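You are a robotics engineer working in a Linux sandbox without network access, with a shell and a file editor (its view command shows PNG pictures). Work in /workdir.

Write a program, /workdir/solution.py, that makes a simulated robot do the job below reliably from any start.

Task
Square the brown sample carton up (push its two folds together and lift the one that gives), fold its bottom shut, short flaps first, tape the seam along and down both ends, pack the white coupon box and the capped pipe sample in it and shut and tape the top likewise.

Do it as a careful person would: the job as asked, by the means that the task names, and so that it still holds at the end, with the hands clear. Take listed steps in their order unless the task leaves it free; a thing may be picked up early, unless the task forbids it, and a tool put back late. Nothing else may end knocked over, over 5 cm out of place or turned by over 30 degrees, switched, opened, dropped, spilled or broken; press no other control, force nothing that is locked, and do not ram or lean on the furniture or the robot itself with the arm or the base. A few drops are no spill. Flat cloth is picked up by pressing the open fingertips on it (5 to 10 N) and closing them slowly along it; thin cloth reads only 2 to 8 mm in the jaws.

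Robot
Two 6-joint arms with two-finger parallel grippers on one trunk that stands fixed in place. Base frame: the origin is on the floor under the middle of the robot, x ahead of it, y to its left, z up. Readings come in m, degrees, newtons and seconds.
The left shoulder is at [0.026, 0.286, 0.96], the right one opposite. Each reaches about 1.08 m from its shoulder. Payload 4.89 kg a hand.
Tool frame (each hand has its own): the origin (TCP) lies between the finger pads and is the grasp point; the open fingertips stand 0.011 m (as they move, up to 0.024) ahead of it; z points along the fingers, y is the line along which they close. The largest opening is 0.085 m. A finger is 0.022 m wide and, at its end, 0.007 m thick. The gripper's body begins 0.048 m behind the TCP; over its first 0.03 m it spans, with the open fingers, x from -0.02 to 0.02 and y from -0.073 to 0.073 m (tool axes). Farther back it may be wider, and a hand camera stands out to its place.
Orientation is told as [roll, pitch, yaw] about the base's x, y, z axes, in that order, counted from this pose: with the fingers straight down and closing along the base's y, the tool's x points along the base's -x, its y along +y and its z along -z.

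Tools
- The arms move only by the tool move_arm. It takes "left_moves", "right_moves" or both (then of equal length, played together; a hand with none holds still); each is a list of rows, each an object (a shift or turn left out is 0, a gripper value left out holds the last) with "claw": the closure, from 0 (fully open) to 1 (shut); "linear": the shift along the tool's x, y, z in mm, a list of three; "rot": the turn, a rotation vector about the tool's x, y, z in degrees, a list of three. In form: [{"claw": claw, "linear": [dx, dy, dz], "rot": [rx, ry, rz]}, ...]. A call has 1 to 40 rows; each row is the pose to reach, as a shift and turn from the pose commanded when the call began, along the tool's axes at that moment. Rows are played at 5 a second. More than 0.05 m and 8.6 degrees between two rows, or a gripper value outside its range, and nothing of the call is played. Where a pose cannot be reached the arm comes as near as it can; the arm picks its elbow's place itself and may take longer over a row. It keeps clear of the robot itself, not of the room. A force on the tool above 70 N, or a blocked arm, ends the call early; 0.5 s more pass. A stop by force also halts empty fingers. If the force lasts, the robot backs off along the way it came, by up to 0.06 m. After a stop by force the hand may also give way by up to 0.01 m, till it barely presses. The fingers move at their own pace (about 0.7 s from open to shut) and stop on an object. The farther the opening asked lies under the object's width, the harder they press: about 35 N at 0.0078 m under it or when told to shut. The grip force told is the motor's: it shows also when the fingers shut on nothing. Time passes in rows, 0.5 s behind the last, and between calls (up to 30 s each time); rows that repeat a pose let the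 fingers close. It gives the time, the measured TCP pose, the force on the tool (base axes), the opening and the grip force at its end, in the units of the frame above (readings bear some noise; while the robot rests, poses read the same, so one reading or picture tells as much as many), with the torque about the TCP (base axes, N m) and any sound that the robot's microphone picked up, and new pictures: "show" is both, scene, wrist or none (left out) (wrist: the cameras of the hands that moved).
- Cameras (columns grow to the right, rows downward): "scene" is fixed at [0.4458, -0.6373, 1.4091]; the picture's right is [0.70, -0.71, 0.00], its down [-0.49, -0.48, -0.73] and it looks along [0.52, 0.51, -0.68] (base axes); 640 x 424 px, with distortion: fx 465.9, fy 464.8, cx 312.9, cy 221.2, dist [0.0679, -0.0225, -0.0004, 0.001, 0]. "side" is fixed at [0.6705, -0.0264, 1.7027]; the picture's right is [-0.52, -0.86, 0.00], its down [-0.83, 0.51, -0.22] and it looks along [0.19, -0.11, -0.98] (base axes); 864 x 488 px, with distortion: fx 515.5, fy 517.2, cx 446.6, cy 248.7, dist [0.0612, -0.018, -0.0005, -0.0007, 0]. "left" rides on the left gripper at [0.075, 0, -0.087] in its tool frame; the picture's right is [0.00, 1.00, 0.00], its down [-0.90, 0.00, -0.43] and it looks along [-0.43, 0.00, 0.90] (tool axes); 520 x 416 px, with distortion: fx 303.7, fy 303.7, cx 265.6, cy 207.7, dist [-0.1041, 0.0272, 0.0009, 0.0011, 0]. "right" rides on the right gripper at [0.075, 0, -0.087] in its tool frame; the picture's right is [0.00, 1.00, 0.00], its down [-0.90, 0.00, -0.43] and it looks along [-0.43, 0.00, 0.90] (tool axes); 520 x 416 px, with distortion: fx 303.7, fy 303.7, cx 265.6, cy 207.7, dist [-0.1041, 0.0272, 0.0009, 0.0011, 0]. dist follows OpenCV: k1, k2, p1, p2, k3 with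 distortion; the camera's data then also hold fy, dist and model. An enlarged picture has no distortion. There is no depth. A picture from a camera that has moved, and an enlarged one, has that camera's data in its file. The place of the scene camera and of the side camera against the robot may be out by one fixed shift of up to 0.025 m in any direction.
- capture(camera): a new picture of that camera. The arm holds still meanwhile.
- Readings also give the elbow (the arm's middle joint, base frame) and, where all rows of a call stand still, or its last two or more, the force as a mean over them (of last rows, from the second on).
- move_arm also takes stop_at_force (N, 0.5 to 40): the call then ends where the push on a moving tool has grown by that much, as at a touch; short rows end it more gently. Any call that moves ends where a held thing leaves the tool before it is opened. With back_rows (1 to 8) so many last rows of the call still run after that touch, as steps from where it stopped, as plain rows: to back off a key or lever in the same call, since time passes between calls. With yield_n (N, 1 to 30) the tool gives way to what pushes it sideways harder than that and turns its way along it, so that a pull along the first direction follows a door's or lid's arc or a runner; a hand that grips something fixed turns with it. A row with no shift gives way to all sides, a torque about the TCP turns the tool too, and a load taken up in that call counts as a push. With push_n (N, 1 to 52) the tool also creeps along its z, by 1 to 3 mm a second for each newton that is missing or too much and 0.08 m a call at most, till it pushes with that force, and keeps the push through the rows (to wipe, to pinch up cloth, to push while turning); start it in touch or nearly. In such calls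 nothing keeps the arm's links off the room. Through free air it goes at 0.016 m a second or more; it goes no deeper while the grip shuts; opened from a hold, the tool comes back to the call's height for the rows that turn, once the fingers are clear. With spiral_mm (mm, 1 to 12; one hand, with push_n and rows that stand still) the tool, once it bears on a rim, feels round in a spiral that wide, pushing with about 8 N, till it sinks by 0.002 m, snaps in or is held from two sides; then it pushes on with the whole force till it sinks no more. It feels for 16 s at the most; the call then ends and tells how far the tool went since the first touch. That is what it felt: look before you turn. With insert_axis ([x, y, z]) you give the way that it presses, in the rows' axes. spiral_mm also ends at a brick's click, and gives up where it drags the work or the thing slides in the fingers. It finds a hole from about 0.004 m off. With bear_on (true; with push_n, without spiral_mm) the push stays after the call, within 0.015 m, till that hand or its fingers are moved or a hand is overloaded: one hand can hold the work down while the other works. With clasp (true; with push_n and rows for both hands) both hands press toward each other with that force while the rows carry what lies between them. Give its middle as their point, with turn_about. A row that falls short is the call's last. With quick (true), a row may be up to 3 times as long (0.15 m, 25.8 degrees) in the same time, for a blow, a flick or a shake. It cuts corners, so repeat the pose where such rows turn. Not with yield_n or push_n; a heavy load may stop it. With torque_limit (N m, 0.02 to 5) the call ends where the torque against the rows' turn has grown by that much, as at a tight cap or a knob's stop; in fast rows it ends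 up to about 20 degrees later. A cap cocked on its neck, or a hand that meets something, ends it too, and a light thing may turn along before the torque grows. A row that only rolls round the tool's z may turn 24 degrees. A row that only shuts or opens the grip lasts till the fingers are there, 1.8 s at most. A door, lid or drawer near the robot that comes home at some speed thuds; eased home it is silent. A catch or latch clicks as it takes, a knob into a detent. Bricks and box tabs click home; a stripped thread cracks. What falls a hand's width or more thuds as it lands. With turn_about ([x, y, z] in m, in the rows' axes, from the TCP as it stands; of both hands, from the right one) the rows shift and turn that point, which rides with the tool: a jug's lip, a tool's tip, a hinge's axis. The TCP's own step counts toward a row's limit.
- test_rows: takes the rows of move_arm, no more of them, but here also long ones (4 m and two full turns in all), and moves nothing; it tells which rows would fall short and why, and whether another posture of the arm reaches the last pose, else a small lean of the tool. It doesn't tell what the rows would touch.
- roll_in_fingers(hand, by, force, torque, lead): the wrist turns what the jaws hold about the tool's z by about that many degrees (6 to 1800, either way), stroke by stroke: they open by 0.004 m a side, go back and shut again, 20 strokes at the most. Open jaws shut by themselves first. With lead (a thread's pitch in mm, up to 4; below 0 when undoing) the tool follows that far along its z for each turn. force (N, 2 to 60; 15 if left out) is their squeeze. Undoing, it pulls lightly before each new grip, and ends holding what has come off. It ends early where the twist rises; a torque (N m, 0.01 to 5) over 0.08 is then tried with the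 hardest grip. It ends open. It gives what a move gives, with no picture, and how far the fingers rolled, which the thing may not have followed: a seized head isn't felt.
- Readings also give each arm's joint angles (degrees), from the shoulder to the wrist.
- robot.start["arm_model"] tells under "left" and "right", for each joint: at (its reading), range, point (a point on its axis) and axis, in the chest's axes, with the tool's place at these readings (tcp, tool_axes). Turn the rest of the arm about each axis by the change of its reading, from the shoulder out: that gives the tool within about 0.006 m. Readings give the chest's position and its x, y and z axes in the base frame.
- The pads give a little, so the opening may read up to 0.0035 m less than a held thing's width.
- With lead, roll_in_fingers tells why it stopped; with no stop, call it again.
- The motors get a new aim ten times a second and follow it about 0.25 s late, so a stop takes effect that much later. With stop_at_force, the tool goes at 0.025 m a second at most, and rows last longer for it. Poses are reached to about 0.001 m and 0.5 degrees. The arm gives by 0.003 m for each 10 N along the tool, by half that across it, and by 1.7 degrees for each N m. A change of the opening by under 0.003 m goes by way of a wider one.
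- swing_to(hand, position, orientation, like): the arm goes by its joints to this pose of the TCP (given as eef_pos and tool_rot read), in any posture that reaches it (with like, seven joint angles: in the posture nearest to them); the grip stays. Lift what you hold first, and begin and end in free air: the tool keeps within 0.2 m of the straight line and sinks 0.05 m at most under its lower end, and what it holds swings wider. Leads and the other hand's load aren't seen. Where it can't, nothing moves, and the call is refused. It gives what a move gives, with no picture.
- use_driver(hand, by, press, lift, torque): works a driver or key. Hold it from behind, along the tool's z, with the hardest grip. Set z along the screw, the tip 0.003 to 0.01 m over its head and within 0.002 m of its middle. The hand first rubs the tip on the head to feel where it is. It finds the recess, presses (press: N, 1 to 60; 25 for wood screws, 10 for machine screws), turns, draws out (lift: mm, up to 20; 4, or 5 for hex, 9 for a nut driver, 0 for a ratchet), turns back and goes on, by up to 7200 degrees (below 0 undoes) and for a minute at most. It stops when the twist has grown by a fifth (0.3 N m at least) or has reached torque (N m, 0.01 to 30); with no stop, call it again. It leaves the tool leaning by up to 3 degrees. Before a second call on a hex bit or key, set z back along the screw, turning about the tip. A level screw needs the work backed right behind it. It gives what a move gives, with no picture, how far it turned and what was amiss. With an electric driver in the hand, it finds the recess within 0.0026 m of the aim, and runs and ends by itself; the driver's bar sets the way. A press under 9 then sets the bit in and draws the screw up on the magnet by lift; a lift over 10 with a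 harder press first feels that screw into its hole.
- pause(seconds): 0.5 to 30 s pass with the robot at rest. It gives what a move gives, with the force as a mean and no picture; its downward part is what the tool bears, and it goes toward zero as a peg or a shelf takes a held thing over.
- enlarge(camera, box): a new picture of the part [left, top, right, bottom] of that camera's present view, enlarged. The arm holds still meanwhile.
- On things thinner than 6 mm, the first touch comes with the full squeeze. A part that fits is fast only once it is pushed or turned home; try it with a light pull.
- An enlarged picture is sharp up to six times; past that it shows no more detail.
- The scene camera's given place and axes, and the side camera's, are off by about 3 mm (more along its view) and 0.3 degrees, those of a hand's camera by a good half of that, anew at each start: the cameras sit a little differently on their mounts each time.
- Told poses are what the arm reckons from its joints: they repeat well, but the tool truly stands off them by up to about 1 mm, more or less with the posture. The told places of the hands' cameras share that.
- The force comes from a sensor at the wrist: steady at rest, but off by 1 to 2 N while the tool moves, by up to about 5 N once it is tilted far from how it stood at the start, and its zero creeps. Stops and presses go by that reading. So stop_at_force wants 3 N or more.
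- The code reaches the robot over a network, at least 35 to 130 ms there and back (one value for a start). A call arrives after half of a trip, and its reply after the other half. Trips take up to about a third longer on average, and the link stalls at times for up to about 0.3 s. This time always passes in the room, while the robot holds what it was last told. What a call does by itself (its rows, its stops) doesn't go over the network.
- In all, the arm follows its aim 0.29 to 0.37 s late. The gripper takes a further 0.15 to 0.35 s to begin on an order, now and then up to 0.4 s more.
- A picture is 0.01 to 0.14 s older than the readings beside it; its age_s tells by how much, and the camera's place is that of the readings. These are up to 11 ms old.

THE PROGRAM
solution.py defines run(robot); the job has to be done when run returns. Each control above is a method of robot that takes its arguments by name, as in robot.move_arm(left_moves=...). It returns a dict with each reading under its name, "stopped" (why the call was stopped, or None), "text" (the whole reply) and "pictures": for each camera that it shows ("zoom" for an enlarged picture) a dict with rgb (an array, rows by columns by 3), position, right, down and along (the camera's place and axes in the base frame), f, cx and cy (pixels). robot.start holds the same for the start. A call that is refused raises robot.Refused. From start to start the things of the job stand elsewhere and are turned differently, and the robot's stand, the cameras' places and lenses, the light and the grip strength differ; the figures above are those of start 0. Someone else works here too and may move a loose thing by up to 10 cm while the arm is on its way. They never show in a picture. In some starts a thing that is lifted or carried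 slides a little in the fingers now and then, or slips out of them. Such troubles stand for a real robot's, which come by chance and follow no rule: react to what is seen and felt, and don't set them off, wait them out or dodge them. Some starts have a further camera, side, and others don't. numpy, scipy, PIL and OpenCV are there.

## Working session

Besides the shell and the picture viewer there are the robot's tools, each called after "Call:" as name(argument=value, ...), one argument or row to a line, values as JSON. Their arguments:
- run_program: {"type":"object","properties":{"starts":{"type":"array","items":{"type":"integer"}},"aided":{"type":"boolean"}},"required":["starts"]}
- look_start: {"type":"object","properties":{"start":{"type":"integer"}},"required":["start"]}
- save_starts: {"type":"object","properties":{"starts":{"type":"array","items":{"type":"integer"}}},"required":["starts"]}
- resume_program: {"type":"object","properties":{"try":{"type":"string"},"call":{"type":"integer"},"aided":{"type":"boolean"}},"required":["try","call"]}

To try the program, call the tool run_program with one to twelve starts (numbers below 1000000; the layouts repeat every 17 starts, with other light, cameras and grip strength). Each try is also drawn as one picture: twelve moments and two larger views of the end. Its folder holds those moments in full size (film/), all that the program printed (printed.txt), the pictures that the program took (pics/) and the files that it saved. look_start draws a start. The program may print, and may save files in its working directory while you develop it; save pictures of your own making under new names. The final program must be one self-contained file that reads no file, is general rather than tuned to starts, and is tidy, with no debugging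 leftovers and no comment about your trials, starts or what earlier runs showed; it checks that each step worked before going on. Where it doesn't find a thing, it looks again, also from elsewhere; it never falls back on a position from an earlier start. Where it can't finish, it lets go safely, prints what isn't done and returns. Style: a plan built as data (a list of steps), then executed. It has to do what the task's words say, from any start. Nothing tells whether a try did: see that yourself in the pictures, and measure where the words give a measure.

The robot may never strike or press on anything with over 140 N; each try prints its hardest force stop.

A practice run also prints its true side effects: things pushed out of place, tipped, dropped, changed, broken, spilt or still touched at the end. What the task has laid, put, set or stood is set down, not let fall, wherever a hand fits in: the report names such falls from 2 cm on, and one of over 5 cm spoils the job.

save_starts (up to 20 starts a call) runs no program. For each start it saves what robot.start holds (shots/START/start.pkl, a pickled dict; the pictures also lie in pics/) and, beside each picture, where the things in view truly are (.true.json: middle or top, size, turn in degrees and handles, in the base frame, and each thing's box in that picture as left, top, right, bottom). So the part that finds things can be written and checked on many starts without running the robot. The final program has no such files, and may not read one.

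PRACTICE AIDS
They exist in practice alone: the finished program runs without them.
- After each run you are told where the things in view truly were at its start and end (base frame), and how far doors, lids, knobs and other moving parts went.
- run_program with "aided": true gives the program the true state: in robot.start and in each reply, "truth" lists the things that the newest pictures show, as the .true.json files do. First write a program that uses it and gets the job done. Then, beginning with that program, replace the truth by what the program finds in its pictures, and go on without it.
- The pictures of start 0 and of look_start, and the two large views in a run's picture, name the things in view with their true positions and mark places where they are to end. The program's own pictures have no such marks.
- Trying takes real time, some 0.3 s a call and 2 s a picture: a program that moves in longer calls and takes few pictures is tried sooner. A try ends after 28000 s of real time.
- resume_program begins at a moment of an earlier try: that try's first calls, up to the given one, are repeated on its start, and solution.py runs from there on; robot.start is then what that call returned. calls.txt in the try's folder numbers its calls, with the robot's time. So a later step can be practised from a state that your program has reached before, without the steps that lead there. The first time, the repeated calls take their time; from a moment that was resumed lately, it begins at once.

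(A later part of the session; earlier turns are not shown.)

```bash
cd /workdir; for s in 115 116 118 121; do echo == $s; cat runs/049_start$s/printed.txt | uniq -c | head -30; ls runs/049_start$s; ls runs/049_start$s/pics | wc -l; done; head -5 runs/049_start116/calls.txt; cat exp/debug.py; cat res.sh; cat mk.sh; cat exp/probe.py
```

```text
== 115
      1 Trouble at 'pack the coupon box': the left fingers stand 0.0000 m apart, not 0.0500 m
      1 Trouble at 'pack the coupon box': the coupon box does not show in the carton
      1 Trouble at 'pack the coupon box': a move ended early: the pose is out of reach
      1 Trouble at 'fold the top's long flaps': a move ended early: stopped in row 10 (right hand): the force on the tool changed by as much as was asked; the commanded pose now lies on the row's line, as far along as the tool got
      1 Trouble at 'fold the top's long flaps': the carton does not have the shape that it should
      1 Trouble at 'fold the top's long flaps': a move ended early: stopped in row 10 (right hand): the force on the tool changed by as much as was asked; the commanded pose now lies on the row's line, as far along as the tool got
      1 Trouble at 'fold the top's long flaps': the carton does not have the shape that it should
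      1 Trouble at 'fold the top's long flaps': a move ended early: stopped in row 10 (right hand): the force on the tool changed by as much as was asked; the commanded pose now lies on the row's line, as far along as the tool got
      1 Trouble at 'fold the top's long flaps': the carton does not have the shape that it should
      1 Trouble at 'fold the top's long flaps': a move ended early: stopped in row 10 (right hand): the force on the tool changed by as much as was asked; the commanded pose now lies on the row's line, as far along as the tool got
      1 Trouble at 'fold the top's long flaps': the carton does not have the shape that it should
      1 Trouble at 'fold the top's long flaps': a move ended early: stopped in row 10 (right hand): the force on the tool changed by as much as was asked; the commanded pose now lies on the row's line, as far along as the tool got
      1 Trouble at 'fold the top's long flaps': the carton does not have the shape that it should
      1 Trouble at 'fold the top's long flaps': a move ended early: stopped in row 10 (right hand): the force on the tool changed by as much as was asked; the commanded pose now lies on the row's line, as far along as the tool got
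      1 Trouble at 'fold the top's long flaps': the carton does not have the shape that it should
      1 Trouble at 'fold the top's long flaps': a move ended early: stopped in row 10 (right hand): the force on the tool changed by as much as was asked; the commanded pose now lies on the row's line, as far along as the tool got
      1 Trouble at 'fold the top's long flaps': the carton does not have the shape that it should
      1 Trouble at 'fold the top's long flaps': a move ended early: stopped in row 10 (right hand): the force on the tool changed by as much as was asked; the commanded pose now lies on the row's line, as far along as the tool got
      1 Trouble at 'fold the top's long flaps': the carton does not have the shape that it should
      1 Trouble at 'fold the top's long flaps': a move ended early: stopped in row 10 (right hand): the force on the tool changed by as much as was asked; the commanded pose now lies on the row's line, as far along as the tool got
      1 Trouble at 'fold the top's long flaps': the carton does not have the shape that it should
      1 Trouble at 'fold the top's long flaps': a move ended early: stopped in row 10 (right hand): the force on the tool changed by as much as was asked; the commanded pose now lies on the row's line, as far along as the tool got
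      1 Trouble at 'fold the top's long flaps': the carton does not have the shape that it should
      1 Trouble at 'fold the top's long flaps': a move ended early: stopped in row 10 (right hand): the force on the tool changed by as much as was asked; the commanded pose now lies on the row's line, as far along as the tool got
      1 Trouble at 'fold the top's long flaps': the carton does not have the shape that it should
      1 Trouble at 'fold the top's long flaps': a move ended early: stopped in row 10 (right hand): the force on the tool changed by as much as was asked; the commanded pose now lies on the row's line, as far along as the tool got
      1 Trouble at 'fold the top's long flaps': the carton does not have the shape that it should
      1 Not done: fold the top's long flaps; tape the top; leave the tape gun in its place after the top.
calls.txt
film
film.png
pics
printed.txt
solution.py
230
== 116
      1 Trouble at 'leave the tape gun in its place after the bottom': the tape gun is nowhere in sight
      1 Trouble at 'leave the tape gun in its place after the bottom': the tape gun is not back in its place
      1 Trouble at 'leave the tape gun in its place after the bottom': the right fingers stand 0.0000 m apart, not 0.0340 m
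      1 Trouble at 'leave the tape gun in its place after the bottom': the tape gun is not back in its place
      1 Trouble at 'leave the tape gun in its place after the bottom': the carton is nowhere in sight
      1 Not done: leave the tape gun in its place after the bottom; tip the carton on its end; tip the carton upright; turn the carton crosswise; pack the coupon box; pack the pipe sample; fold the top's short flaps; turn the top seam toward the robot; fold the top's long flaps; tape the top; leave the tape gun in its place after the top.
calls.txt
film
film.png
pics
printed.txt
solution.py
192
== 118
      1 Trouble at 'leave the tape gun in its place after the bottom': a move ended early: stopped in row 2 (right hand): the force on the tool changed by as much as was asked; the commanded pose now lies on the row's line, as far along as the tool got
      1 Trouble at 'leave the tape gun in its place after the bottom': the tape gun is not back in its place
      1 Trouble at 'leave the tape gun in its place after the bottom': a move ended early: stopped in row 2 (right hand): the force on the tool changed by as much as was asked; the commanded pose now lies on the row's line, as far along as the tool got
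      1 Trouble at 'leave the tape gun in its place after the bottom': the tape gun is not back in its place
      1 Trouble at 'leave the tape gun in its place after the bottom': a move ended early: stopped in row 2 (right hand): the force on the tool changed by as much as was asked; the commanded pose now lies on the row's line, as far along as the tool got
      1 Trouble at 'leave the tape gun in its place after the bottom': the tape gun is not back in its place
      1 Trouble at 'leave the tape gun in its place after the bottom': a move ended early: stopped in row 2 (right hand): the force on the tool changed by as much as was asked; the commanded pose now lies on the row's line, as far along as the tool got
      1 Trouble at 'leave the tape gun in its place after the bottom': the tape gun is not back in its place
      1 Trouble at 'leave the tape gun in its place after the bottom': a move ended early: stopped in row 2 (right hand): the force on the tool changed by as much as was asked; the commanded pose now lies on the row's line, as far along as the tool got
      1 Trouble at 'leave the tape gun in its place after the bottom': the tape gun is not back in its place
      1 Trouble at 'leave the tape gun in its place after the bottom': a move ended early: stopped in row 2 (right hand): the force on the tool changed by as much as was asked; the commanded pose now lies on the row's line, as far along as the tool got
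      1 Trouble at 'leave the tape gun in its place after the bottom': the tape gun is not back in its place
      1 Trouble at 'leave the tape gun in its place after the bottom': a move ended early: stopped in row 2 (right hand): the force on the tool changed by as much as was asked; the commanded pose now lies on the row's line, as far along as the tool got
      1 Trouble at 'leave the tape gun in its place after the bottom': the tape gun is not back in its place
      1 Trouble at 'leave the tape gun in its place after the bottom': a move ended early: stopped in row 2 (right hand): the force on the tool changed by as much as was asked; the commanded pose now lies on the row's line, as far along as the tool got
      1 Trouble at 'leave the tape gun in its place after the bottom': the tape gun is not back in its place
      1 Trouble at 'leave the tape gun in its place after the bottom': a move ended early: stopped in row 2 (right hand): the force on the tool changed by as much as was asked; the commanded pose now lies on the row's line, as far along as the tool got
      1 Trouble at 'leave the tape gun in its place after the bottom': the tape gun is not back in its place
      1 Trouble at 'leave the tape gun in its place after the bottom': a move ended early: stopped in row 2 (right hand): the force on the tool changed by as much as was asked; the commanded pose now lies on the row's line, as far along as the tool got
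      1 Trouble at 'leave the tape gun in its place after the bottom': the tape gun is not back in its place
      1 Trouble at 'leave the tape gun in its place after the bottom': a move ended early: stopped in row 2 (right hand): the force on the tool changed by as much as was asked; the commanded pose now lies on the row's line, as far along as the tool got
      1 Trouble at 'leave the tape gun in its place after the bottom': the tape gun is not back in its place
      1 Trouble at 'leave the tape gun in its place after the bottom': a move ended early: stopped in row 2 (right hand): the force on the tool changed by as much as was asked; the commanded pose now lies on the row's line, as far along as the tool got
      1 Trouble at 'leave the tape gun in its place after the bottom': the tape gun is not back in its place
      1 Not done: leave the tape gun in its place after the bottom; tip the carton on its end; tip the carton upright; turn the carton crosswise; pack the coupon box; pack the pipe sample; fold the top's short flaps; turn the top seam toward the robot; fold the top's long flaps; tape the top; leave the tape gun in its place after the top.
calls.txt
film
film.png
pics
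printed.txt
solution.py
160
== 121
      1 Trouble at 'tape the bottom': a move ended early: stopped in row 13 (right hand): the held thing left the tool; the commanded pose is now the measured one
      1 Trouble at 'tape the bottom': the carton does not have the shape that it should
      1 Trouble at 'tape the bottom': the tape gun is nowhere in sight
      1 Trouble at 'tape the bottom': the carton does not have the shape that it should
      1 Trouble at 'tape the bottom': the tape gun is nowhere in sight
      1 Trouble at 'tape the bottom': the carton does not have the shape that it should
      1 Trouble at 'tape the bottom': the tape gun is nowhere in sight
      1 Trouble at 'tape the bottom': the carton does not have the shape that it should
      1 Trouble at 'tape the bottom': the tape gun is nowhere in sight
      1 Trouble at 'tape the bottom': the carton does not have the shape that it should
      1 Trouble at 'tape the bottom': the tape gun is nowhere in sight
      1 Trouble at 'tape the bottom': the carton does not have the shape that it should
      1 Trouble at 'tape the bottom': the tape gun is nowhere in sight
      1 Trouble at 'tape the bottom': the carton does not have the shape that it should
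      1 Trouble at 'tape the bottom': the tape gun is nowhere in sight
      1 Trouble at 'tape the bottom': the carton does not have the shape that it should
      1 Trouble at 'tape the bottom': the tape gun is nowhere in sight
      1 Trouble at 'tape the bottom': the carton does not have the shape that it should
      1 Trouble at 'tape the bottom': the tape gun is nowhere in sight
      1 Trouble at 'tape the bottom': the carton does not have the shape that it should
      1 Trouble at 'tape the bottom': the tape gun is nowhere in sight
      1 Trouble at 'tape the bottom': the carton does not have the shape that it should
      1 Trouble at 'tape the bottom': the tape gun is nowhere in sight
      1 Trouble at 'tape the bottom': the carton does not have the shape that it should
      1 Not done: tape the bottom; leave the tape gun in its place after the bottom; tip the carton on its end; tip the carton upright; turn the carton crosswise; pack the coupon box; pack the pipe sample; fold the top's short flaps; turn the top seam toward the robot; fold the top's long flaps; tape the top; leave the tape gun in its place after the top.
calls.txt
film
film.png
pics
printed.txt
solution.py
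254
1 1.4 s move_arm
2 4.5 s move_arm
3 4.6 s capture
4 5.5 s capture
5 8.8 s move_arm
import pickle,traceback,time
NAMES={'coupon box':'white coupon box','pipe sample':'capped pipe sample','tape gun':'red tape gun'}
_locate=locate; SCORES=[]
def locate(*a,**k):
    r=_locate(*a,**k); SCORES.append(round(float(r[0]),2)); return r
_Eyes=Eyes
class Eyes(_Eyes):
    k=0
    def views(s,hands):
        s.last=v=_Eyes.views(s,hands); s.k+=1
        pics={}
        for h,w in zip(hands,v):
            p=dict(w.picture); p['rgb']=cv2.imencode('.png',p['rgb'])[1]; p['opening']=s.arms.opening(h); p['tool']=s.arms.measured(h); pics[h]=p; w.k=s.k
        s.rec=dict(pics=pics,truth=dict(s.robot.truth),step=s.robot.step,call=s.robot.n,tools={h:s.arms.measured(h) for h in HANDS}); s.save()
        return v
    def save(s,**k):
        s.rec.update(k); pickle.dump(s.rec,open('look%03d.pkl'%s.k,'wb'))
    def find_carton(s,shapes,views,middle,reach):
        R=s.robot; t0=time.time(); SCORES.clear()
        found=_Eyes.find_carton(s,shapes,views,middle,reach)
        if found is None: R.p('  look%d carton NONE'%s.k,SCORES); return None
        shape,place=found
        s.save(kind='carton',shapes=[(c.attitude,c.corner,c.bottom,c.top) for c in shapes],guess=middle,place=place,best=list(shapes).index(shape),views=[v.k for v in views])
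        t=R.truth.get('brown sample carton')
        front=apply(raised(on_table(place),shape.middle_height()),shape.panels()[0].mean(axis=0))
        R.p('  look%d carton'%s.k,place,SCORES,shape.corner,shape.bottom,shape.top,'err',t and (np.round((front-t['centre'])*1000,1),t['yaw'],t['tilt']),'%.1fs'%(time.time()-t0))
        return found
    def find_thing(s,thing,views,*a,**k):
        R=s.robot; t0=time.time(); SCORES.clear()
        lie=_Eyes.find_thing(s,thing,views,*a,**k); s.save(kind=thing.name,place=lie and lie.place,rest=lie and lie.rest,args=a,views=[v.k for v in views])
        t=R.truth.get(NAMES[thing.name]); e=t and (t['centre'],t['yaw'],t['tilt'])
        if t and lie: e=np.round((apply(lie.frame(),GUN.middle if thing is GUN else np.zeros(3))-t['centre'])*1000,1),t['yaw'],t['tilt']
        R.p('  look%d'%s.k,thing.name,lie and (lie.rest,lie.place),SCORES,'err',e,'%.1fs'%(time.time()-t0))
        return lie
    def hand_on_gun(s,cal=None):
        x=_Eyes.hand_on_gun(s,cal); s.save(kind='held'); t=s.robot.truth.get('red tape gun'); e=None; d=x*0 if cal is None else x-cal
        if t:
            G=GUN.shifted_grasp(d*[1,0,1,1,0])@inverse(s.arms.measured(RIGHT)); h,c=apply(G,t['handles'][0]),apply(G,t['centre']); e=np.round([h[0]*1000,(h+(c-h)*2.52)[2]*1000-29])
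        s.robot.p('  look%d grasp'%s.k,'cal' if cal is None else d[[0,2,3]].round(),'e',e); return x
    def taped_shares(s,carton,place,end,views):
        r=_Eyes.taped_shares(s,carton,place,end,views); s.save(kind='tape',shape=(carton.attitude,carton.corner,carton.bottom,carton.top),place=place,end=end,views=[v.k for v in views])
        s.robot.p('  look%d tape'%s.k,np.round(r,2)); return r
import base64,io
class _P(pickle.Pickler):
    def persistent_id(s,o):
        if o is BOX or o is PIPE or o is GUN: return o.name
        if isinstance(o,Carton): return ('c',o.attitude.tolist(),o.corner,o.bottom,o.top)
        if isinstance(o,Lie): return ('l',o.thing.name,o.rest,list(map(float,o.place)))
class _U(pickle.Unpickler):
    def persistent_load(s,i):
        T={t.name:t for t in(BOX,PIPE,GUN)}
        if not isinstance(i,tuple): return T[i]
        return Carton(np.array(i[1]),*i[2:]) if i[0]=='c' else Lie(T[i[1]],i[2],np.array(i[3]))
RESUME=None; LAST=99; PRELUDE=None; BEFORE=None
_print=print
def run(robot):
    global print,BENCH
    R=Dbg(robot); print=lambda *a:(R.p('!!',*a),_print(str(a)[:110])); BENCH=bench=Bench(R); first=0; R.step='start'
    if RESUME:
        first,R.n,state=_U(io.BytesIO(base64.b64decode(RESUME))).load()
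        if 'places' in state: state['lies']={t:Lie(t,0,p) for t,p in state.pop('places').items()}
        bench.__dict__.update(state); bench.arms.holding={h:GUN for h in HANDS if robot.start[h+'_gripper_force']>15 and robot.start[h+'_opening']>0.002}
    try:
        if PRELUDE: first=PRELUDE(bench,R)
        for k,step in enumerate(PLAN):
            if not first<=k<=LAST: continue
            R.step=step.name; R.p('==',k,step.name,'@%d'%R.n)
            _P(open('state%02d.pkl'%k,'wb')).dump((k,R.n,{a:b for a,b in bench.__dict__.items() if a not in('arms','eyes')}))
            if BEFORE: BEFORE(bench,R,k)
            if not carry_out(step,bench): succeeds(let_go,bench,'let go'); print('FAILED',step.name); return
    except Exception as e:
        R.p('CRASH',traceback.format_exc()[-900:]); print('CRASH'); return
    print('DONE')
#!/bin/bash
# res.sh runprefix stepno  -> builds solution.py for resume, prints call number
cd /workdir; d=$(ls -d runs/${1}* | tail -1); f=$(find $d -name $(printf 'state%02d.pkl' $2))
echo "RESUME='$(base64 -w0 $f)'" > exp/resume.py; ./mk.sh exp/debug.py exp/resume.py $3; echo $d; grep "== $2 " $(find $d -name log.txt)
#!/bin/bash
cd /workdir; cat src/core.py src/things.py src/vision.py src/eyes.py src/job.py src/dbg.py "$@" > solution.py; python3 -m py_compile solution.py
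_print=print
def run(robot):
    R=Dbg(robot); arms=Arms(R); np.set_printoptions(precision=1,suppress=True)
    def rep(tag):
        r=robot.capture(camera='right'); T=dict(R.truth)
        tr=r.get('truth'); 
        R.p(tag,'TCP',arms.measured(RIGHT)[:3,3]*1000)
        t=R.truth.get('red tape gun'); R.p(t)
        R.p(R.truth.get('brown sample carton inside top'))
    R.capture(camera='scene'); R.capture(camera='right'); rep('now')
    T0=arms.told[RIGHT]
    for dy in (0,-0.003,-0.006,-0.009,-0.012):
        arms.move({RIGHT:pose([0,dy,0])@T0},speed=0.03,hold=2)
```

View /workdir/runs/049_start116/film.png

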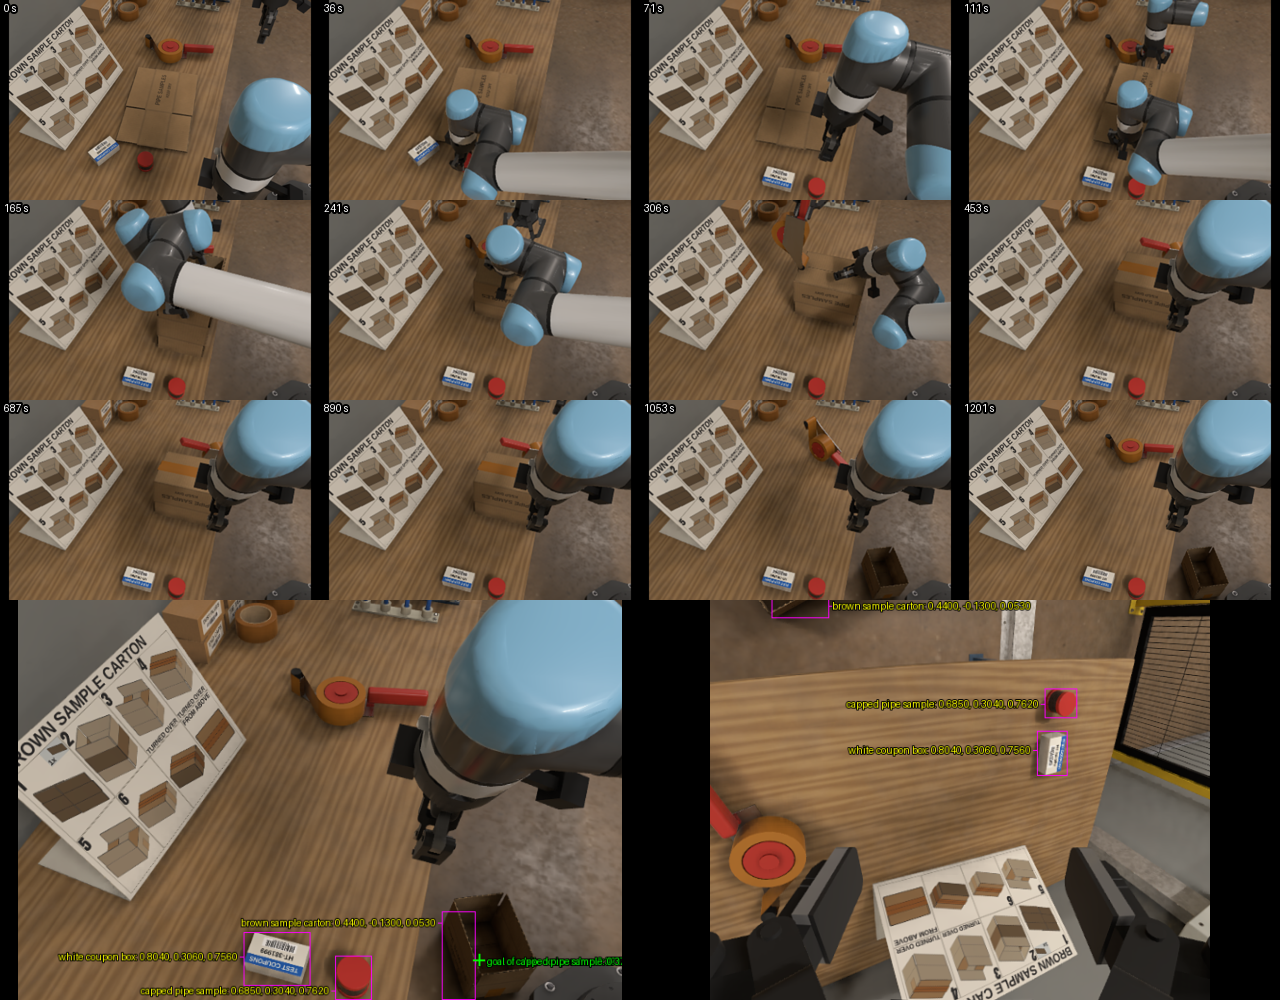

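View /workdir/runs/049_start118/film.png

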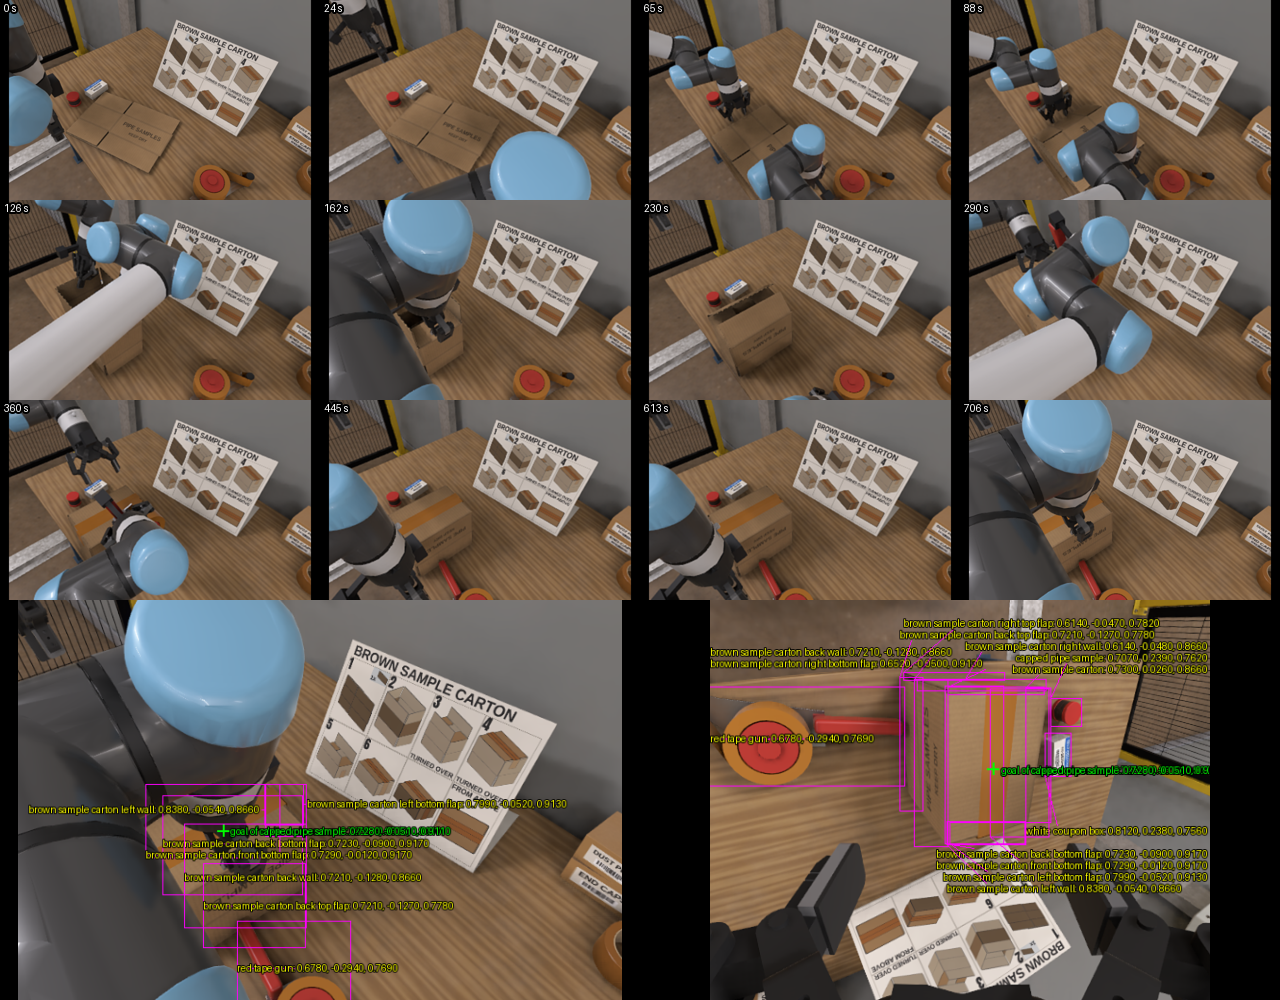

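View /workdir/runs/049_start121/film.png

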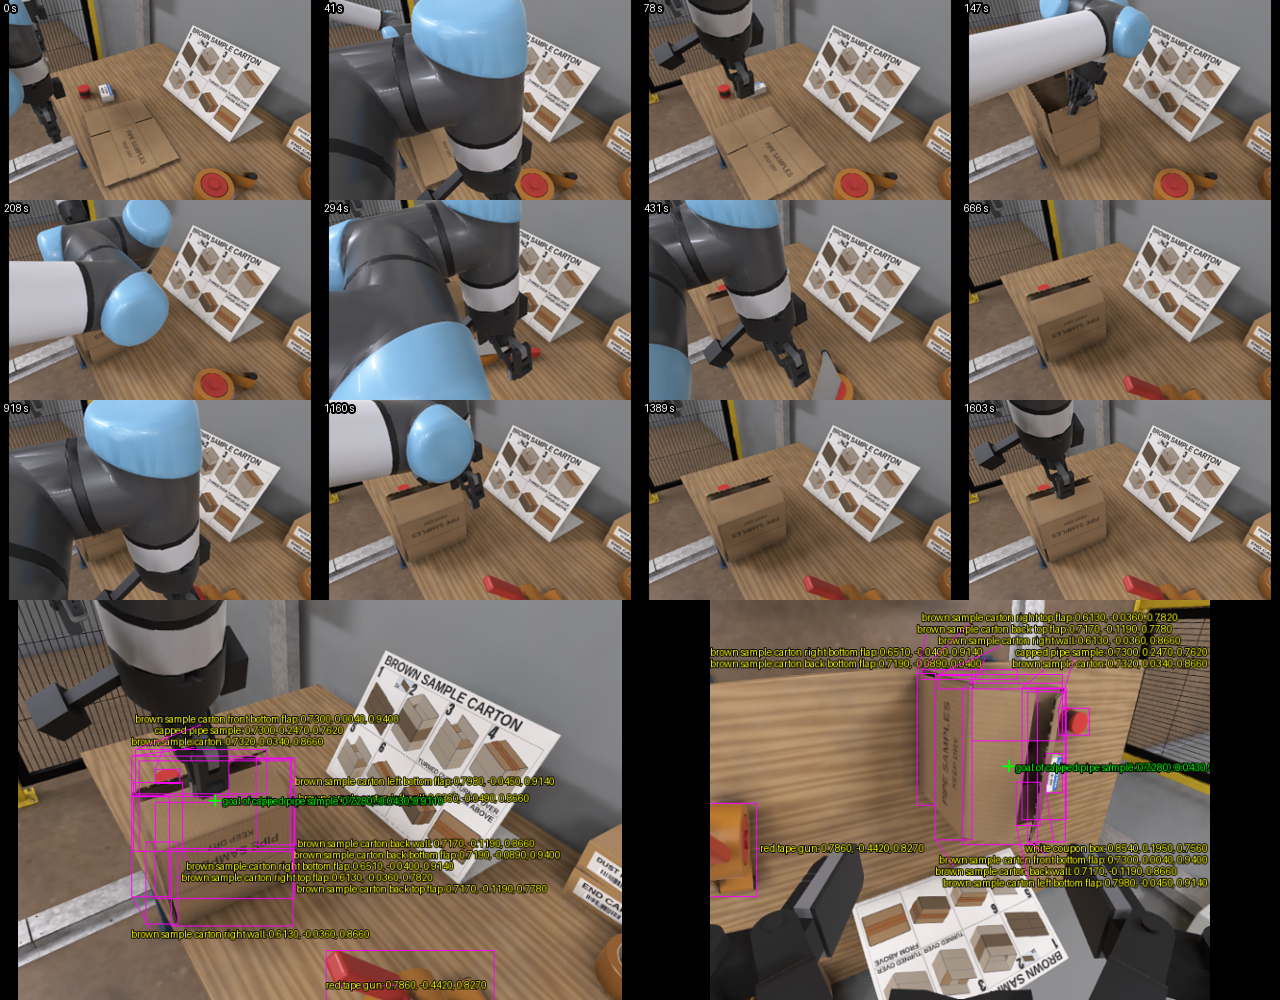

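```bash
cd /workdir; cat src/dbg.py; cat mont.py; cat rl.sh; ls runs/049_start116/pics | grep png | tr '\n' ' '; cat runs/049_start116/pics/$(ls runs/049_start116/pics | grep json | tail -1)
```

```text
np.set_printoptions(precision=4, suppress=True, linewidth=200)
class Dbg:
    def __init__(s, robot):
        s.r=robot; s.start=robot.start; s.Refused=robot.Refused; s.n=0; s.truth={}; s.last=robot.start; s.upd(robot.start); s.log=open('log.txt','w')
    def upd(s,r):
        s.fresh={t['name'].replace('brown sample carton ',''):t for t in (r.get('truth') or [])} if not isinstance(r.get('truth'),dict) else {t['name'].replace('brown sample carton ',''):t for t in r['truth']['things']}
        s.truth.update(s.fresh)
    def p(s,*a):
        _print(*a,file=s.log,flush=True)
    def state(s):
        o=[]
        for n,t in s.fresh.items():
            if 'flap' in n and abs(t['now'])>=1: o.append(''.join(w[0] for w in n.split()[:2])+'=%d'%round(t['now']))
        o.sort()
        w=[t['now'] if 'back' not in n else 180-t['now'] for n,t in s.fresh.items() if 'wall' in n]
        if w: o.insert(0,'W=%.1f'%w[0])
        c=s.fresh.get('brown sample carton')
        if c: o.append('C[%d,%d,%d] y%d t%d'%(*[round(v*1000) for v in c['centre']],c['yaw'],c['tilt']))
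        return ' '.join(o)
    def __getattr__(s,name):
        f=getattr(s.r,name)
        def g(**k):
            r=f(**k); s.n+=1; s.upd(r)
            line='#%d %s'%(s.n,name if name!='move_arm' else '')
            if 'left_eef_pos' in r:
                s.last=r
                for h in ('left','right'):
                    if h+'_moves' in k or name!='move_arm' or np.linalg.norm(r[h+'_wrist_force'])>4:
                        line+=' %s%s F%s o%.1f'%(h[0].upper(),[round(v*1000) for v in r[h+'_eef_pos']],r[h+'_wrist_force'],r[h+'_opening']*1000)+(' g%d'%r[h+'_gripper_force'] if h+'_moves' in k and k[h+'_moves'][-1].get('claw')==1 else '')
                line=line.replace(', ',',')
                extra=[l for l in r['text'].split('\n') if not l.startswith(('left_','right_','time_s','chest','left joints allow','right joints allow','stops so far'))]
                if extra: line+=' | '+' '.join(extra).replace('the force on the tool changed by as much as was asked; the commanded pose now lies on the row\'s line, as far along as the tool got','touch')[:300]
            if name not in('capture','enlarge'): s.p(line,s.state())
            return r
        return g
    def snap(s,tag,at=None,size=0.25,cams=('scene','side')):
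        for c in cams:
            if c in('left','right') or at is None: im=s.capture(camera=c)['pictures'][c]['rgb']
            else:
                if not isinstance(s.__dict__.get('cam_'+c),dict):
                    s.__dict__['cam_'+c]=s.start.get('pictures',{}).get(c) or s.capture(camera=c)['pictures'][c]
                p=s.__dict__['cam_'+c]; d=np.asarray(at)-p['position']; z=d@p['along']
                u=p['cx']+p['f']*(d@p['right'])/z; v=p['cy']+p['f']*(d@p['down'])/z; r=p['f']*size/z*0.75
                H,W=p['rgb'].shape[:2]
                im=s.enlarge(camera=c,box=[int(max(0,u-r)),int(max(0,v-r)),int(min(W,u+r)),int(min(H,v+r))])['pictures']['zoom']['rgb']
            cv2.imwrite('s%03d_%s_%s.png'%(s.n,tag,c),im[...,::-1])
        s.p('  snap',tag,'#%d'%s.n,s.state())
import sys,cv2,numpy as np
def mont(files,out,cols=2,w=None):
    ims=[cv2.imread(f) for f in files]
    if w: ims=[cv2.resize(i,(w,int(i.shape[0]*w/i.shape[1])),interpolation=cv2.INTER_AREA) for i in ims]
    H=max(i.shape[0] for i in ims);W=max(i.shape[1] for i in ims)
    rows=(len(ims)+cols-1)//cols
    M=np.zeros((rows*H,cols*W,3),np.uint8)
    for k,(i,f) in enumerate(zip(ims,files)):
        cv2.putText(i,f.split('/')[-1][:-4],(4,14),0,0.5,(0,255,255),1)
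        M[k//cols*H:k//cols*H+i.shape[0],k%cols*W:k%cols*W+i.shape[1]]=i
    cv2.imwrite(out,M)
if __name__=='__main__':
    mont(sys.argv[4:],sys.argv[1],int(sys.argv[2]),int(sys.argv[3]))
#!/bin/bash
# rl.sh run from to : compact log (right hand only unless L=1)
cd /workdir; awk -v a=$2 -v b=$3 '/^#/{n=substr($1,2)+0} n>=a&&n<=b' runs/$1/log.txt | sed 's/; the commanded pose is now the measured one//; s/array//; s/W=[0-9.]* //; s/[bflr][tb]=-*[0-9]* //g' | { [ -z "$L" ] && sed 's/ L\[[^R]*R\[/R[/' || cat; } | cut -c1-170
000_left.png 000_right.png 000_scene.png 000_side.png 003_left.png 004_right.png 009_right.png 013_left.png 017_left.png 020_left.png 032_left.png 036_left.png 048_left.png 051_left.png 052_left.png 056_left.png 057_left.png 061_left.png 062_right.png 071_left.png 072_right.png 090_left.png 091_right.png 107_left.png 108_right.png 118_left.png 119_right.png 129_left.png 130_right.png 140_left.png 141_right.png 144_right.png 145_right.png 148_right.png 152_right.png 155_right.png 160_right.png 171_right.png 220_right.png 228_left.png 229_right.png 230_left.png 231_right.png 233_right.png 237_right.png 241_right.png 242_right.png 245_right.png 249_right.png 253_right.png 257_right.png 258_right.png 261_right.png 265_right.png 268_right.png 272_right.png 273_right.png 276_right.png 280_right.png 283_right.png 290_right.png 293_right.png 297_right.png 300_right.png 304_right.png 305_right.png 308_right.png 311_right.png 315_right.png 318_right.png 321_right.png 324_right.png 336_right.png 339_right.png 343_right.png 344_right.png 347_right.png 350_right.png 353_right.png 357_right.png 368_right.png 369_right.png 373_right.png 376_right.png 379_right.png 383_right.png 386_right.png 396_right.png 397_right.png 408_right.png 409_right.png 410_right.png 413_left.png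 414_right.png 417_right.png 420_left.png {"position": [0.5838, 0.05, 1.136], "right": [0.0023, 1.0, 0.0038], "down": [0.8355, -0.004, 0.5494], "along": [0.5494, 0.0019, -0.8355], "f": 303.7, "cx": 265.6, "cy": 207.7, "fy": 303.7, "dist": [-0.1041, 0.0272, 0.0009, 0.0011, 0], "model": "radial", "age_s": 0.027}
```

```bash
cd /workdir; P=runs/049_start116/pics; python3 mont.py v/a.png 4 390 $P/{220_right,229_right,228_left,241_right,245_right,249_right,253_right,257_right,283_right,290_right,324_right,336_right,339_right,357_right,368_right,373_right}.png; sed -n 215,232p runs/049_start116/calls.txt | tr '\n' ';'; echo; sed -n 320,372p runs/049_start116/calls.txt | tr '\n' ';'
```

```text
215 511.4 s capture;216 512.2 s capture;217 517.3 s move_arm;218 519.8 s move_arm;219 519.8 s capture;220 544.7 s move_arm;221 547.2 s move_arm;222 547.2 s capture;223 569.8 s move_arm;224 573.2 s move_arm;225 573.3 s capture;226 598.1 s move_arm;227 601.5 s move_arm;228 601.6 s capture;229 602.6 s capture;230 607.7 s move_arm;231 610.1 s move_arm;232 610.2 s capture;
320 1053.4 s capture;321 1077.0 s move_arm;322 1079.4 s move_arm;323 1079.5 s capture;324 1103.1 s move_arm;325 1105.2 s move_arm;326 1105.3 s capture;327 1107.0 s move_arm;328 1109.6 s move_arm;329 1109.7 s capture;330 1111.3 s move_arm;331 1113.3 s move_arm;332 1113.4 s capture;333 1122.5 s test_rows;334 1124.9 s move_arm;335 1130.4 s move_arm;336 1132.6 s move_arm;337 1141.3 s move_arm;338 1143.3 s move_arm;339 1145.4 s move_arm;340 1147.2 s move_arm;341 1149.9 s move_arm;342 1150.0 s capture;343 1150.7 s capture;344 1152.3 s test_rows;345 1154.8 s move_arm;346 1160.2 s move_arm;347 1162.5 s move_arm;348 1168.5 s move_arm;349 1170.5 s move_arm;350 1172.5 s move_arm;351 1174.2 s move_arm;352 1175.6 s move_arm;353 1175.7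 s capture;354 1176.5 s capture;355 1178.5 s capture;356 1180.9 s move_arm;357 1183.2 s move_arm;358 1183.2 s capture;359 1184.1 s capture;360 1186.0 s move_arm;361 1188.3 s move_arm;362 1188.3 s capture;363 1190.2 s move_arm;364 1192.5 s move_arm;365 1192.5 s capture;366 1195.2 s move_arm;367 1196.0 s move_arm;368 1198.3 s move_arm;369 1199.1 s move_arm;370 1201.4 s move_arm;
```

View /workdir/v/a.png

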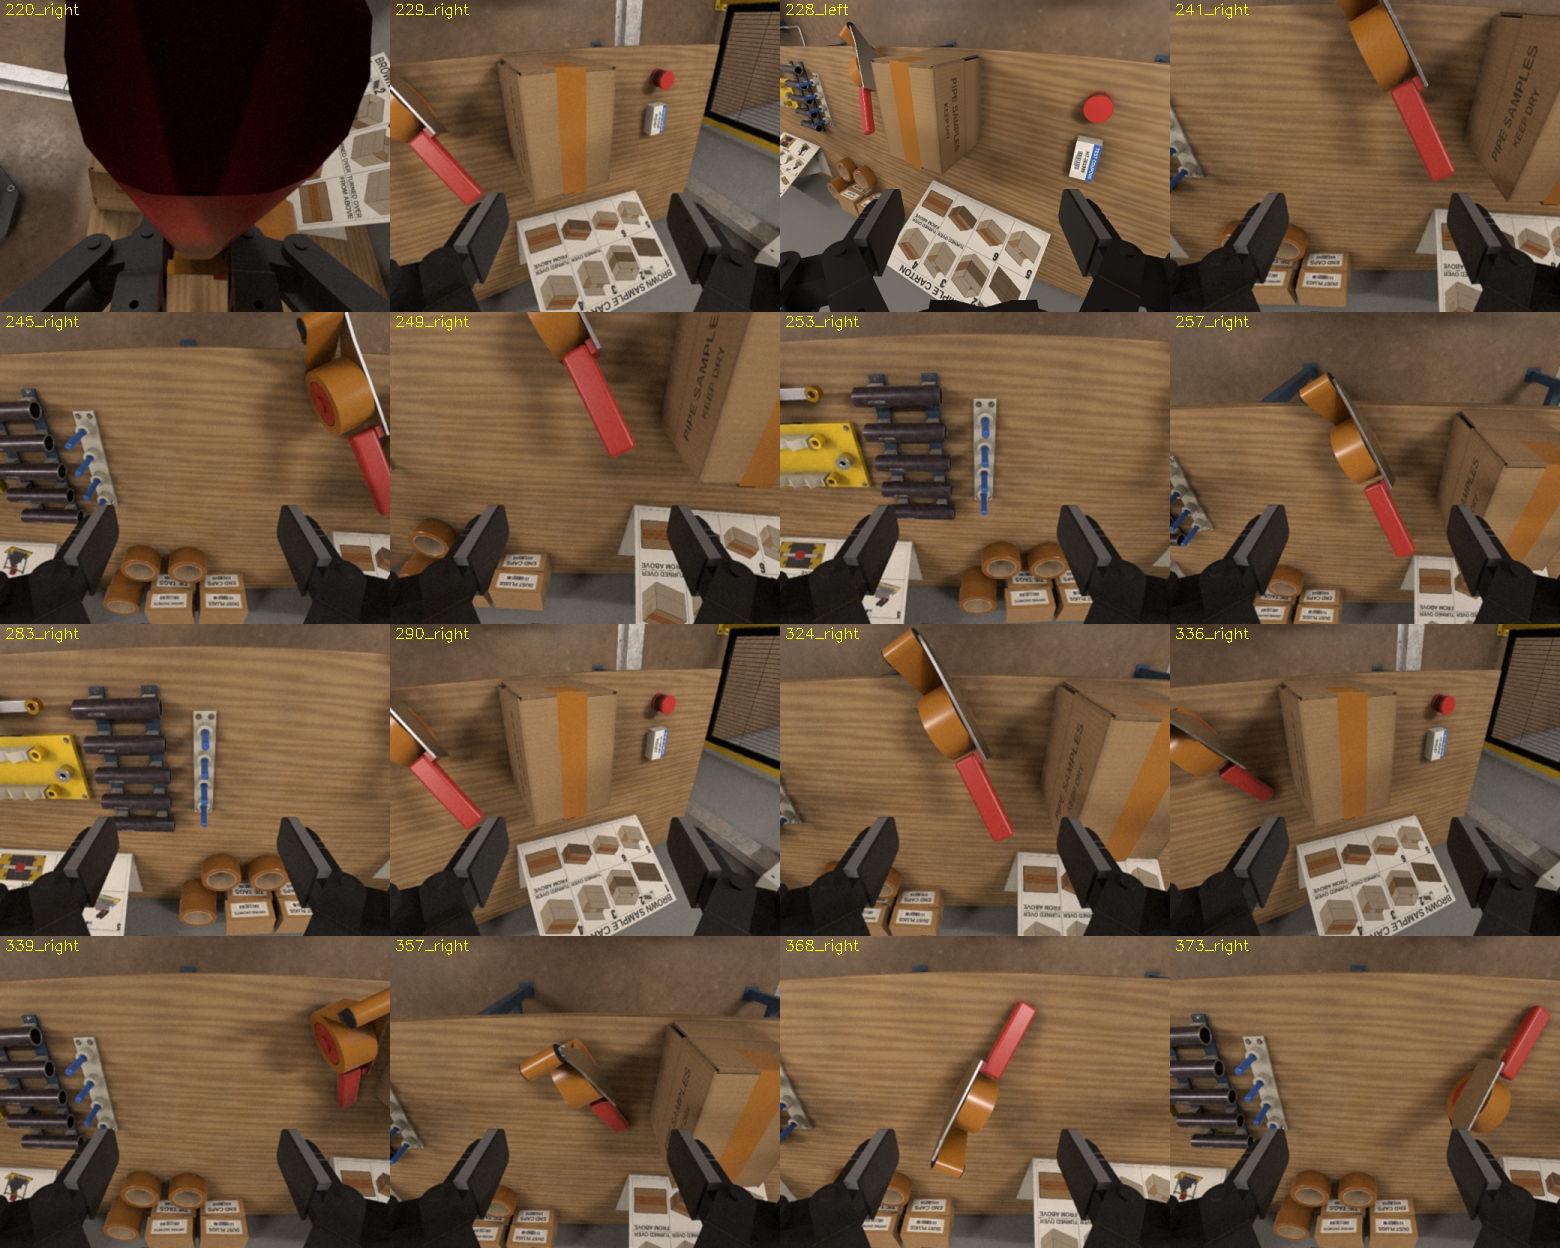

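```bash
cd /workdir; cat > cm.py <<'E'
import sys,os,re
d='runs/'+sys.argv[1]
calls=[l.split() for l in open(d+'/calls.txt')]
pics=sorted(f for f in os.listdir(d+'/pics') if f.endswith('png') and not f.startswith('000'))
caps=[c for c in calls if c[3]=='capture']
m={c[0]:p for c,p in zip(caps,pics)}
print(' '.join(f"{c[0]}:{c[1]}{'' if c[3]=='move_arm' else '('+m.get(c[0],c[3])[:5]+')'}" for c in calls if int(sys.argv[2])<=int(c[0])<=int(sys.argv[3])))
E
python3 cm.py 049_start116 190 215; python3 cm.py 049_start118 160 215
cat > solution.py <<'E'
def run(robot):
    print(robot.start['text'])
E
```

```text
190:392.7(228_l) 191:393.7(229_r) 192:394.9(230_l) 193:395.8(231_r) 194:398.7 195:398.8(233_r) 196:401.5 197:406.6 198:406.7(237_r) 199:412.1 200:413.0 201:415.3 202:415.3(241_r) 203:416.3(242_r) 204:422.4 205:424.4 206:424.5(245_r) 207:452.7 208:455.1 209:455.2(249_r) 210:481.3 211:484.7 212:484.8(253_r) 213:507.9 214:511.3 215:511.4(257_r)
160:349.6 161:351.2 162:352.9 163:354.2 164:356.2 165:359.1 166:360.5 167:364.0 168:364.1(204_r) 169:368.3 170:371.0 171:373.3 172:374.7 173:375.6 174:378.7 175:378.8(211_l) 176:379.8(212_r) 177:381.2(214_l) 178:382.2(215_r) 179:385.4 180:385.5(217_r) 181:388.3 182:393.4 183:393.5(220_r) 184:399.1 185:400.1 186:402.2 187:402.3(225_r) 188:403.1(226_r) 189:409.0 190:411.0 191:411.0(229_r) 192:418.7 193:421.0 194:421.1(232_r) 195:421.9(233_r) 196:424.2(test_) 197:428.5 198:431.2 199:433.0 200:433.9 201:435.2 202:436.2 203:440.1 204:440.1(243_r) 205:443.3 206:445.3 207:445.3(247_r) 208:446.3(248_r) 209:448.6(test_) 210:453.0 211:455.6 212:457.4 213:458.3 214:459.7 215:460.6
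```

Call:
resume_program(
  try="049_start118",
  call=170,
  aided=true,
)

```text
start 118: the program ran to its end; ended at 371 s after 0 calls; force stops 0; side effects: none; picture: runs/050_start118/film.png
truly, at the start (base frame, m): brown sample carton middle [0.762, 0.065, 0.742], turned -68.0 degrees; white coupon box middle [0.812, 0.238, 0.756], turned 10.0 degrees; brown sample carton inside top [0.721, 0.049, 0.818], turned -68.0 degrees; capped pipe sample middle [0.707, 0.239, 0.762], turned -34.0 degrees; brown sample carton back bottom flap middle [0.735, -0.107, 0.751], turned to 0.0 degrees (shut 90.0, open 0.0); brown sample carton front bottom flap middle [0.68, 0.032, 0.742], turned to 0.0 degrees (shut 90.0, open 0.0); brown sample carton left bottom flap middle [0.67, 0.067, 0.748], turned to 0.0 degrees (shut 90.0, open 0.0); brown sample carton right bottom flap middle [0.752, -0.138, 0.744], turned to -0.0 degrees (shut 90.0, open 0.0); brown sample carton left wall middle [0.749, 0.098, 0.748], turned to 2.0 degrees (shut 90.0, open 0.0); brown sample carton back wall middle [0.818, -0.074, 0.751], turned to 178.0 degrees (shut 90.0, open 0.0); brown sample carton right wall middle [0.831, -0.107, 0.744], turned to 2.0 degrees (shut 90.0, open 0.0); brown sample carton left top flap middle [0.828, 0.129, 0.748], turned to 0.0 degrees (shut 90.0, open 0.0)
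truly, at the end (base frame, m): brown sample carton middle [0.73, 0.028, 0.866], turned 179.0 degrees; white coupon box middle [0.812, 0.238, 0.756], turned 10.0 degrees; brown sample carton inside top [0.728, -0.049, 0.911], turned 179.0 degrees; capped pipe sample middle [0.707, 0.239, 0.762], turned -34.0 degrees; red tape gun middle [0.678, -0.294, 0.769], turned -100.0 degrees; brown sample carton back wall middle [0.722, -0.126, 0.866], turned to 91.6 degrees (shut 90.0, open 0.0); brown sample carton back bottom flap middle [0.723, -0.087, 0.917], turned to 90.1 degrees (shut 90.0, open 0.0); brown sample carton back top flap middle [0.723, -0.125, 0.778], turned to 0.2 degrees (shut 90.0, open 0.0); brown sample carton left bottom flap middle [0.8, -0.049, 0.913], turned to 90.0 degrees (shut 90.0, open 0.0); brown sample carton front bottom flap middle [0.729, -0.01, 0.917], turned to 90.3 degrees (shut 90.0, open 0.0); brown sample carton left wall middle [0.838, -0.051, 0.866], turned to 88.4 degrees (shut 90.0, open 0.0); brown sample carton right bottom flap middle [0.652, -0.048, 0.913], turned to 90.1 degrees (shut 90.0, open 0.0); brown sample carton left top flap middle [0.838, -0.051, 0.782], turned to 0.0 degrees (shut 90.0, open 0.0); brown sample carton right wall middle [0.614, -0.046, 0.866], turned to 88.4 degrees (shut 90.0, open 0.0); brown sample carton right top flap middle [0.614, -0.046, 0.782], turned to -0.0 degrees (shut 90.0, open 0.0); brown sample carton front top flap middle [0.73, 0.027, 0.778], turned to 1.6 degrees (shut 90.0, open 0.0)
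truly, parts that move: brown sample carton back bottom flap turns from 90 (shut) to 0 (open) degrees: 0 at the start, 0 to 90.3 on the way, 90.1 at the end; brown sample carton front bottom flap turns from 90 (shut) to 0 (open) degrees: 0 at the start, -0.7 to 90.3 on the way, 90.3 at the end; brown sample carton left bottom flap turns from 90 (shut) to 0 (open) degrees: 0 at the start, -2.4 to 162.4 on the way, 90 at the end; brown sample carton right bottom flap turns from 90 (shut) to 0 (open) degrees: -0 at the start, -1.1 to 164.9 on the way, 90.1 at the end; brown sample carton left wall turns from 90 (shut) to 0 (open) degrees: 2 at the start, 2 to 135 on the way, 88.4 at the end; brown sample carton back wall turns from 90 (shut) to 0 (open) degrees: 178 at the start, 45 to 178 on the way, 91.6 at the end; brown sample carton right wall turns from 90 (shut) to 0 (open) degrees: 2 at the start, 2 to 135 on the way, 88.4 at the end; brown sample carton left top flap turns from 90 (shut) to 0 (open) degrees: 0 at the start, 0 to 0 on the way, 0 at the end
time_s: 371.0
left_eef_pos: [0.635, 0.1714, 1.1606]
left_tool_rot: [-28.3, -4.5, 2.2]
left_wrist_force: [0.0, -0.6, -0.5]
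left_moment: [0.08, 0.0, -0.01]
left_opening: 0.085
left_gripper_force: 0.1
left_joint angles: [0.1, 8.5, 0.0, 84.0, 98.2, 62.0, 2.6]
left_elbow: [0.1231, 0.413, 1.3802]
right_eef_pos: [0.7676, -0.3637, 0.9504]
right_tool_rot: [0.1, 32.3, -71.6]
right_wrist_force: [-1.7, -0.3, -1.7]
right_moment: [0.17, -0.18, -0.11]
right_opening: 0.0
right_gripper_force: 17.7
right_joint angles: [-15.4, 38.8, 0.0, 66.6, 86.1, 63.6, 51.7]
right_elbow: [0.3191, -0.4839, 1.291]
right joints allow a turn about the tool's z of: [120.0, -220.0]
chest position: [-0.0, 0.0003, 0.9599]
chest axes: [[1.0, 0.0002, 0.0], [-0.0002, 1.0, -0.0001], [0.0, 0.0001, 1.0]]
stopped in row 6 (right hand): the held thing left the tool; the commanded pose is now the measured one
```

```bash
cd /workdir; python3 cm.py 049_start116 178 191
```

```text
178:370.2 179:372.1 180:374.9 181:376.1 182:379.6 183:379.7(220_r) 184:382.8 185:385.4 186:387.5 187:388.8 188:389.6 189:392.6 190:392.7(228_l) 191:393.7(229_r)
```

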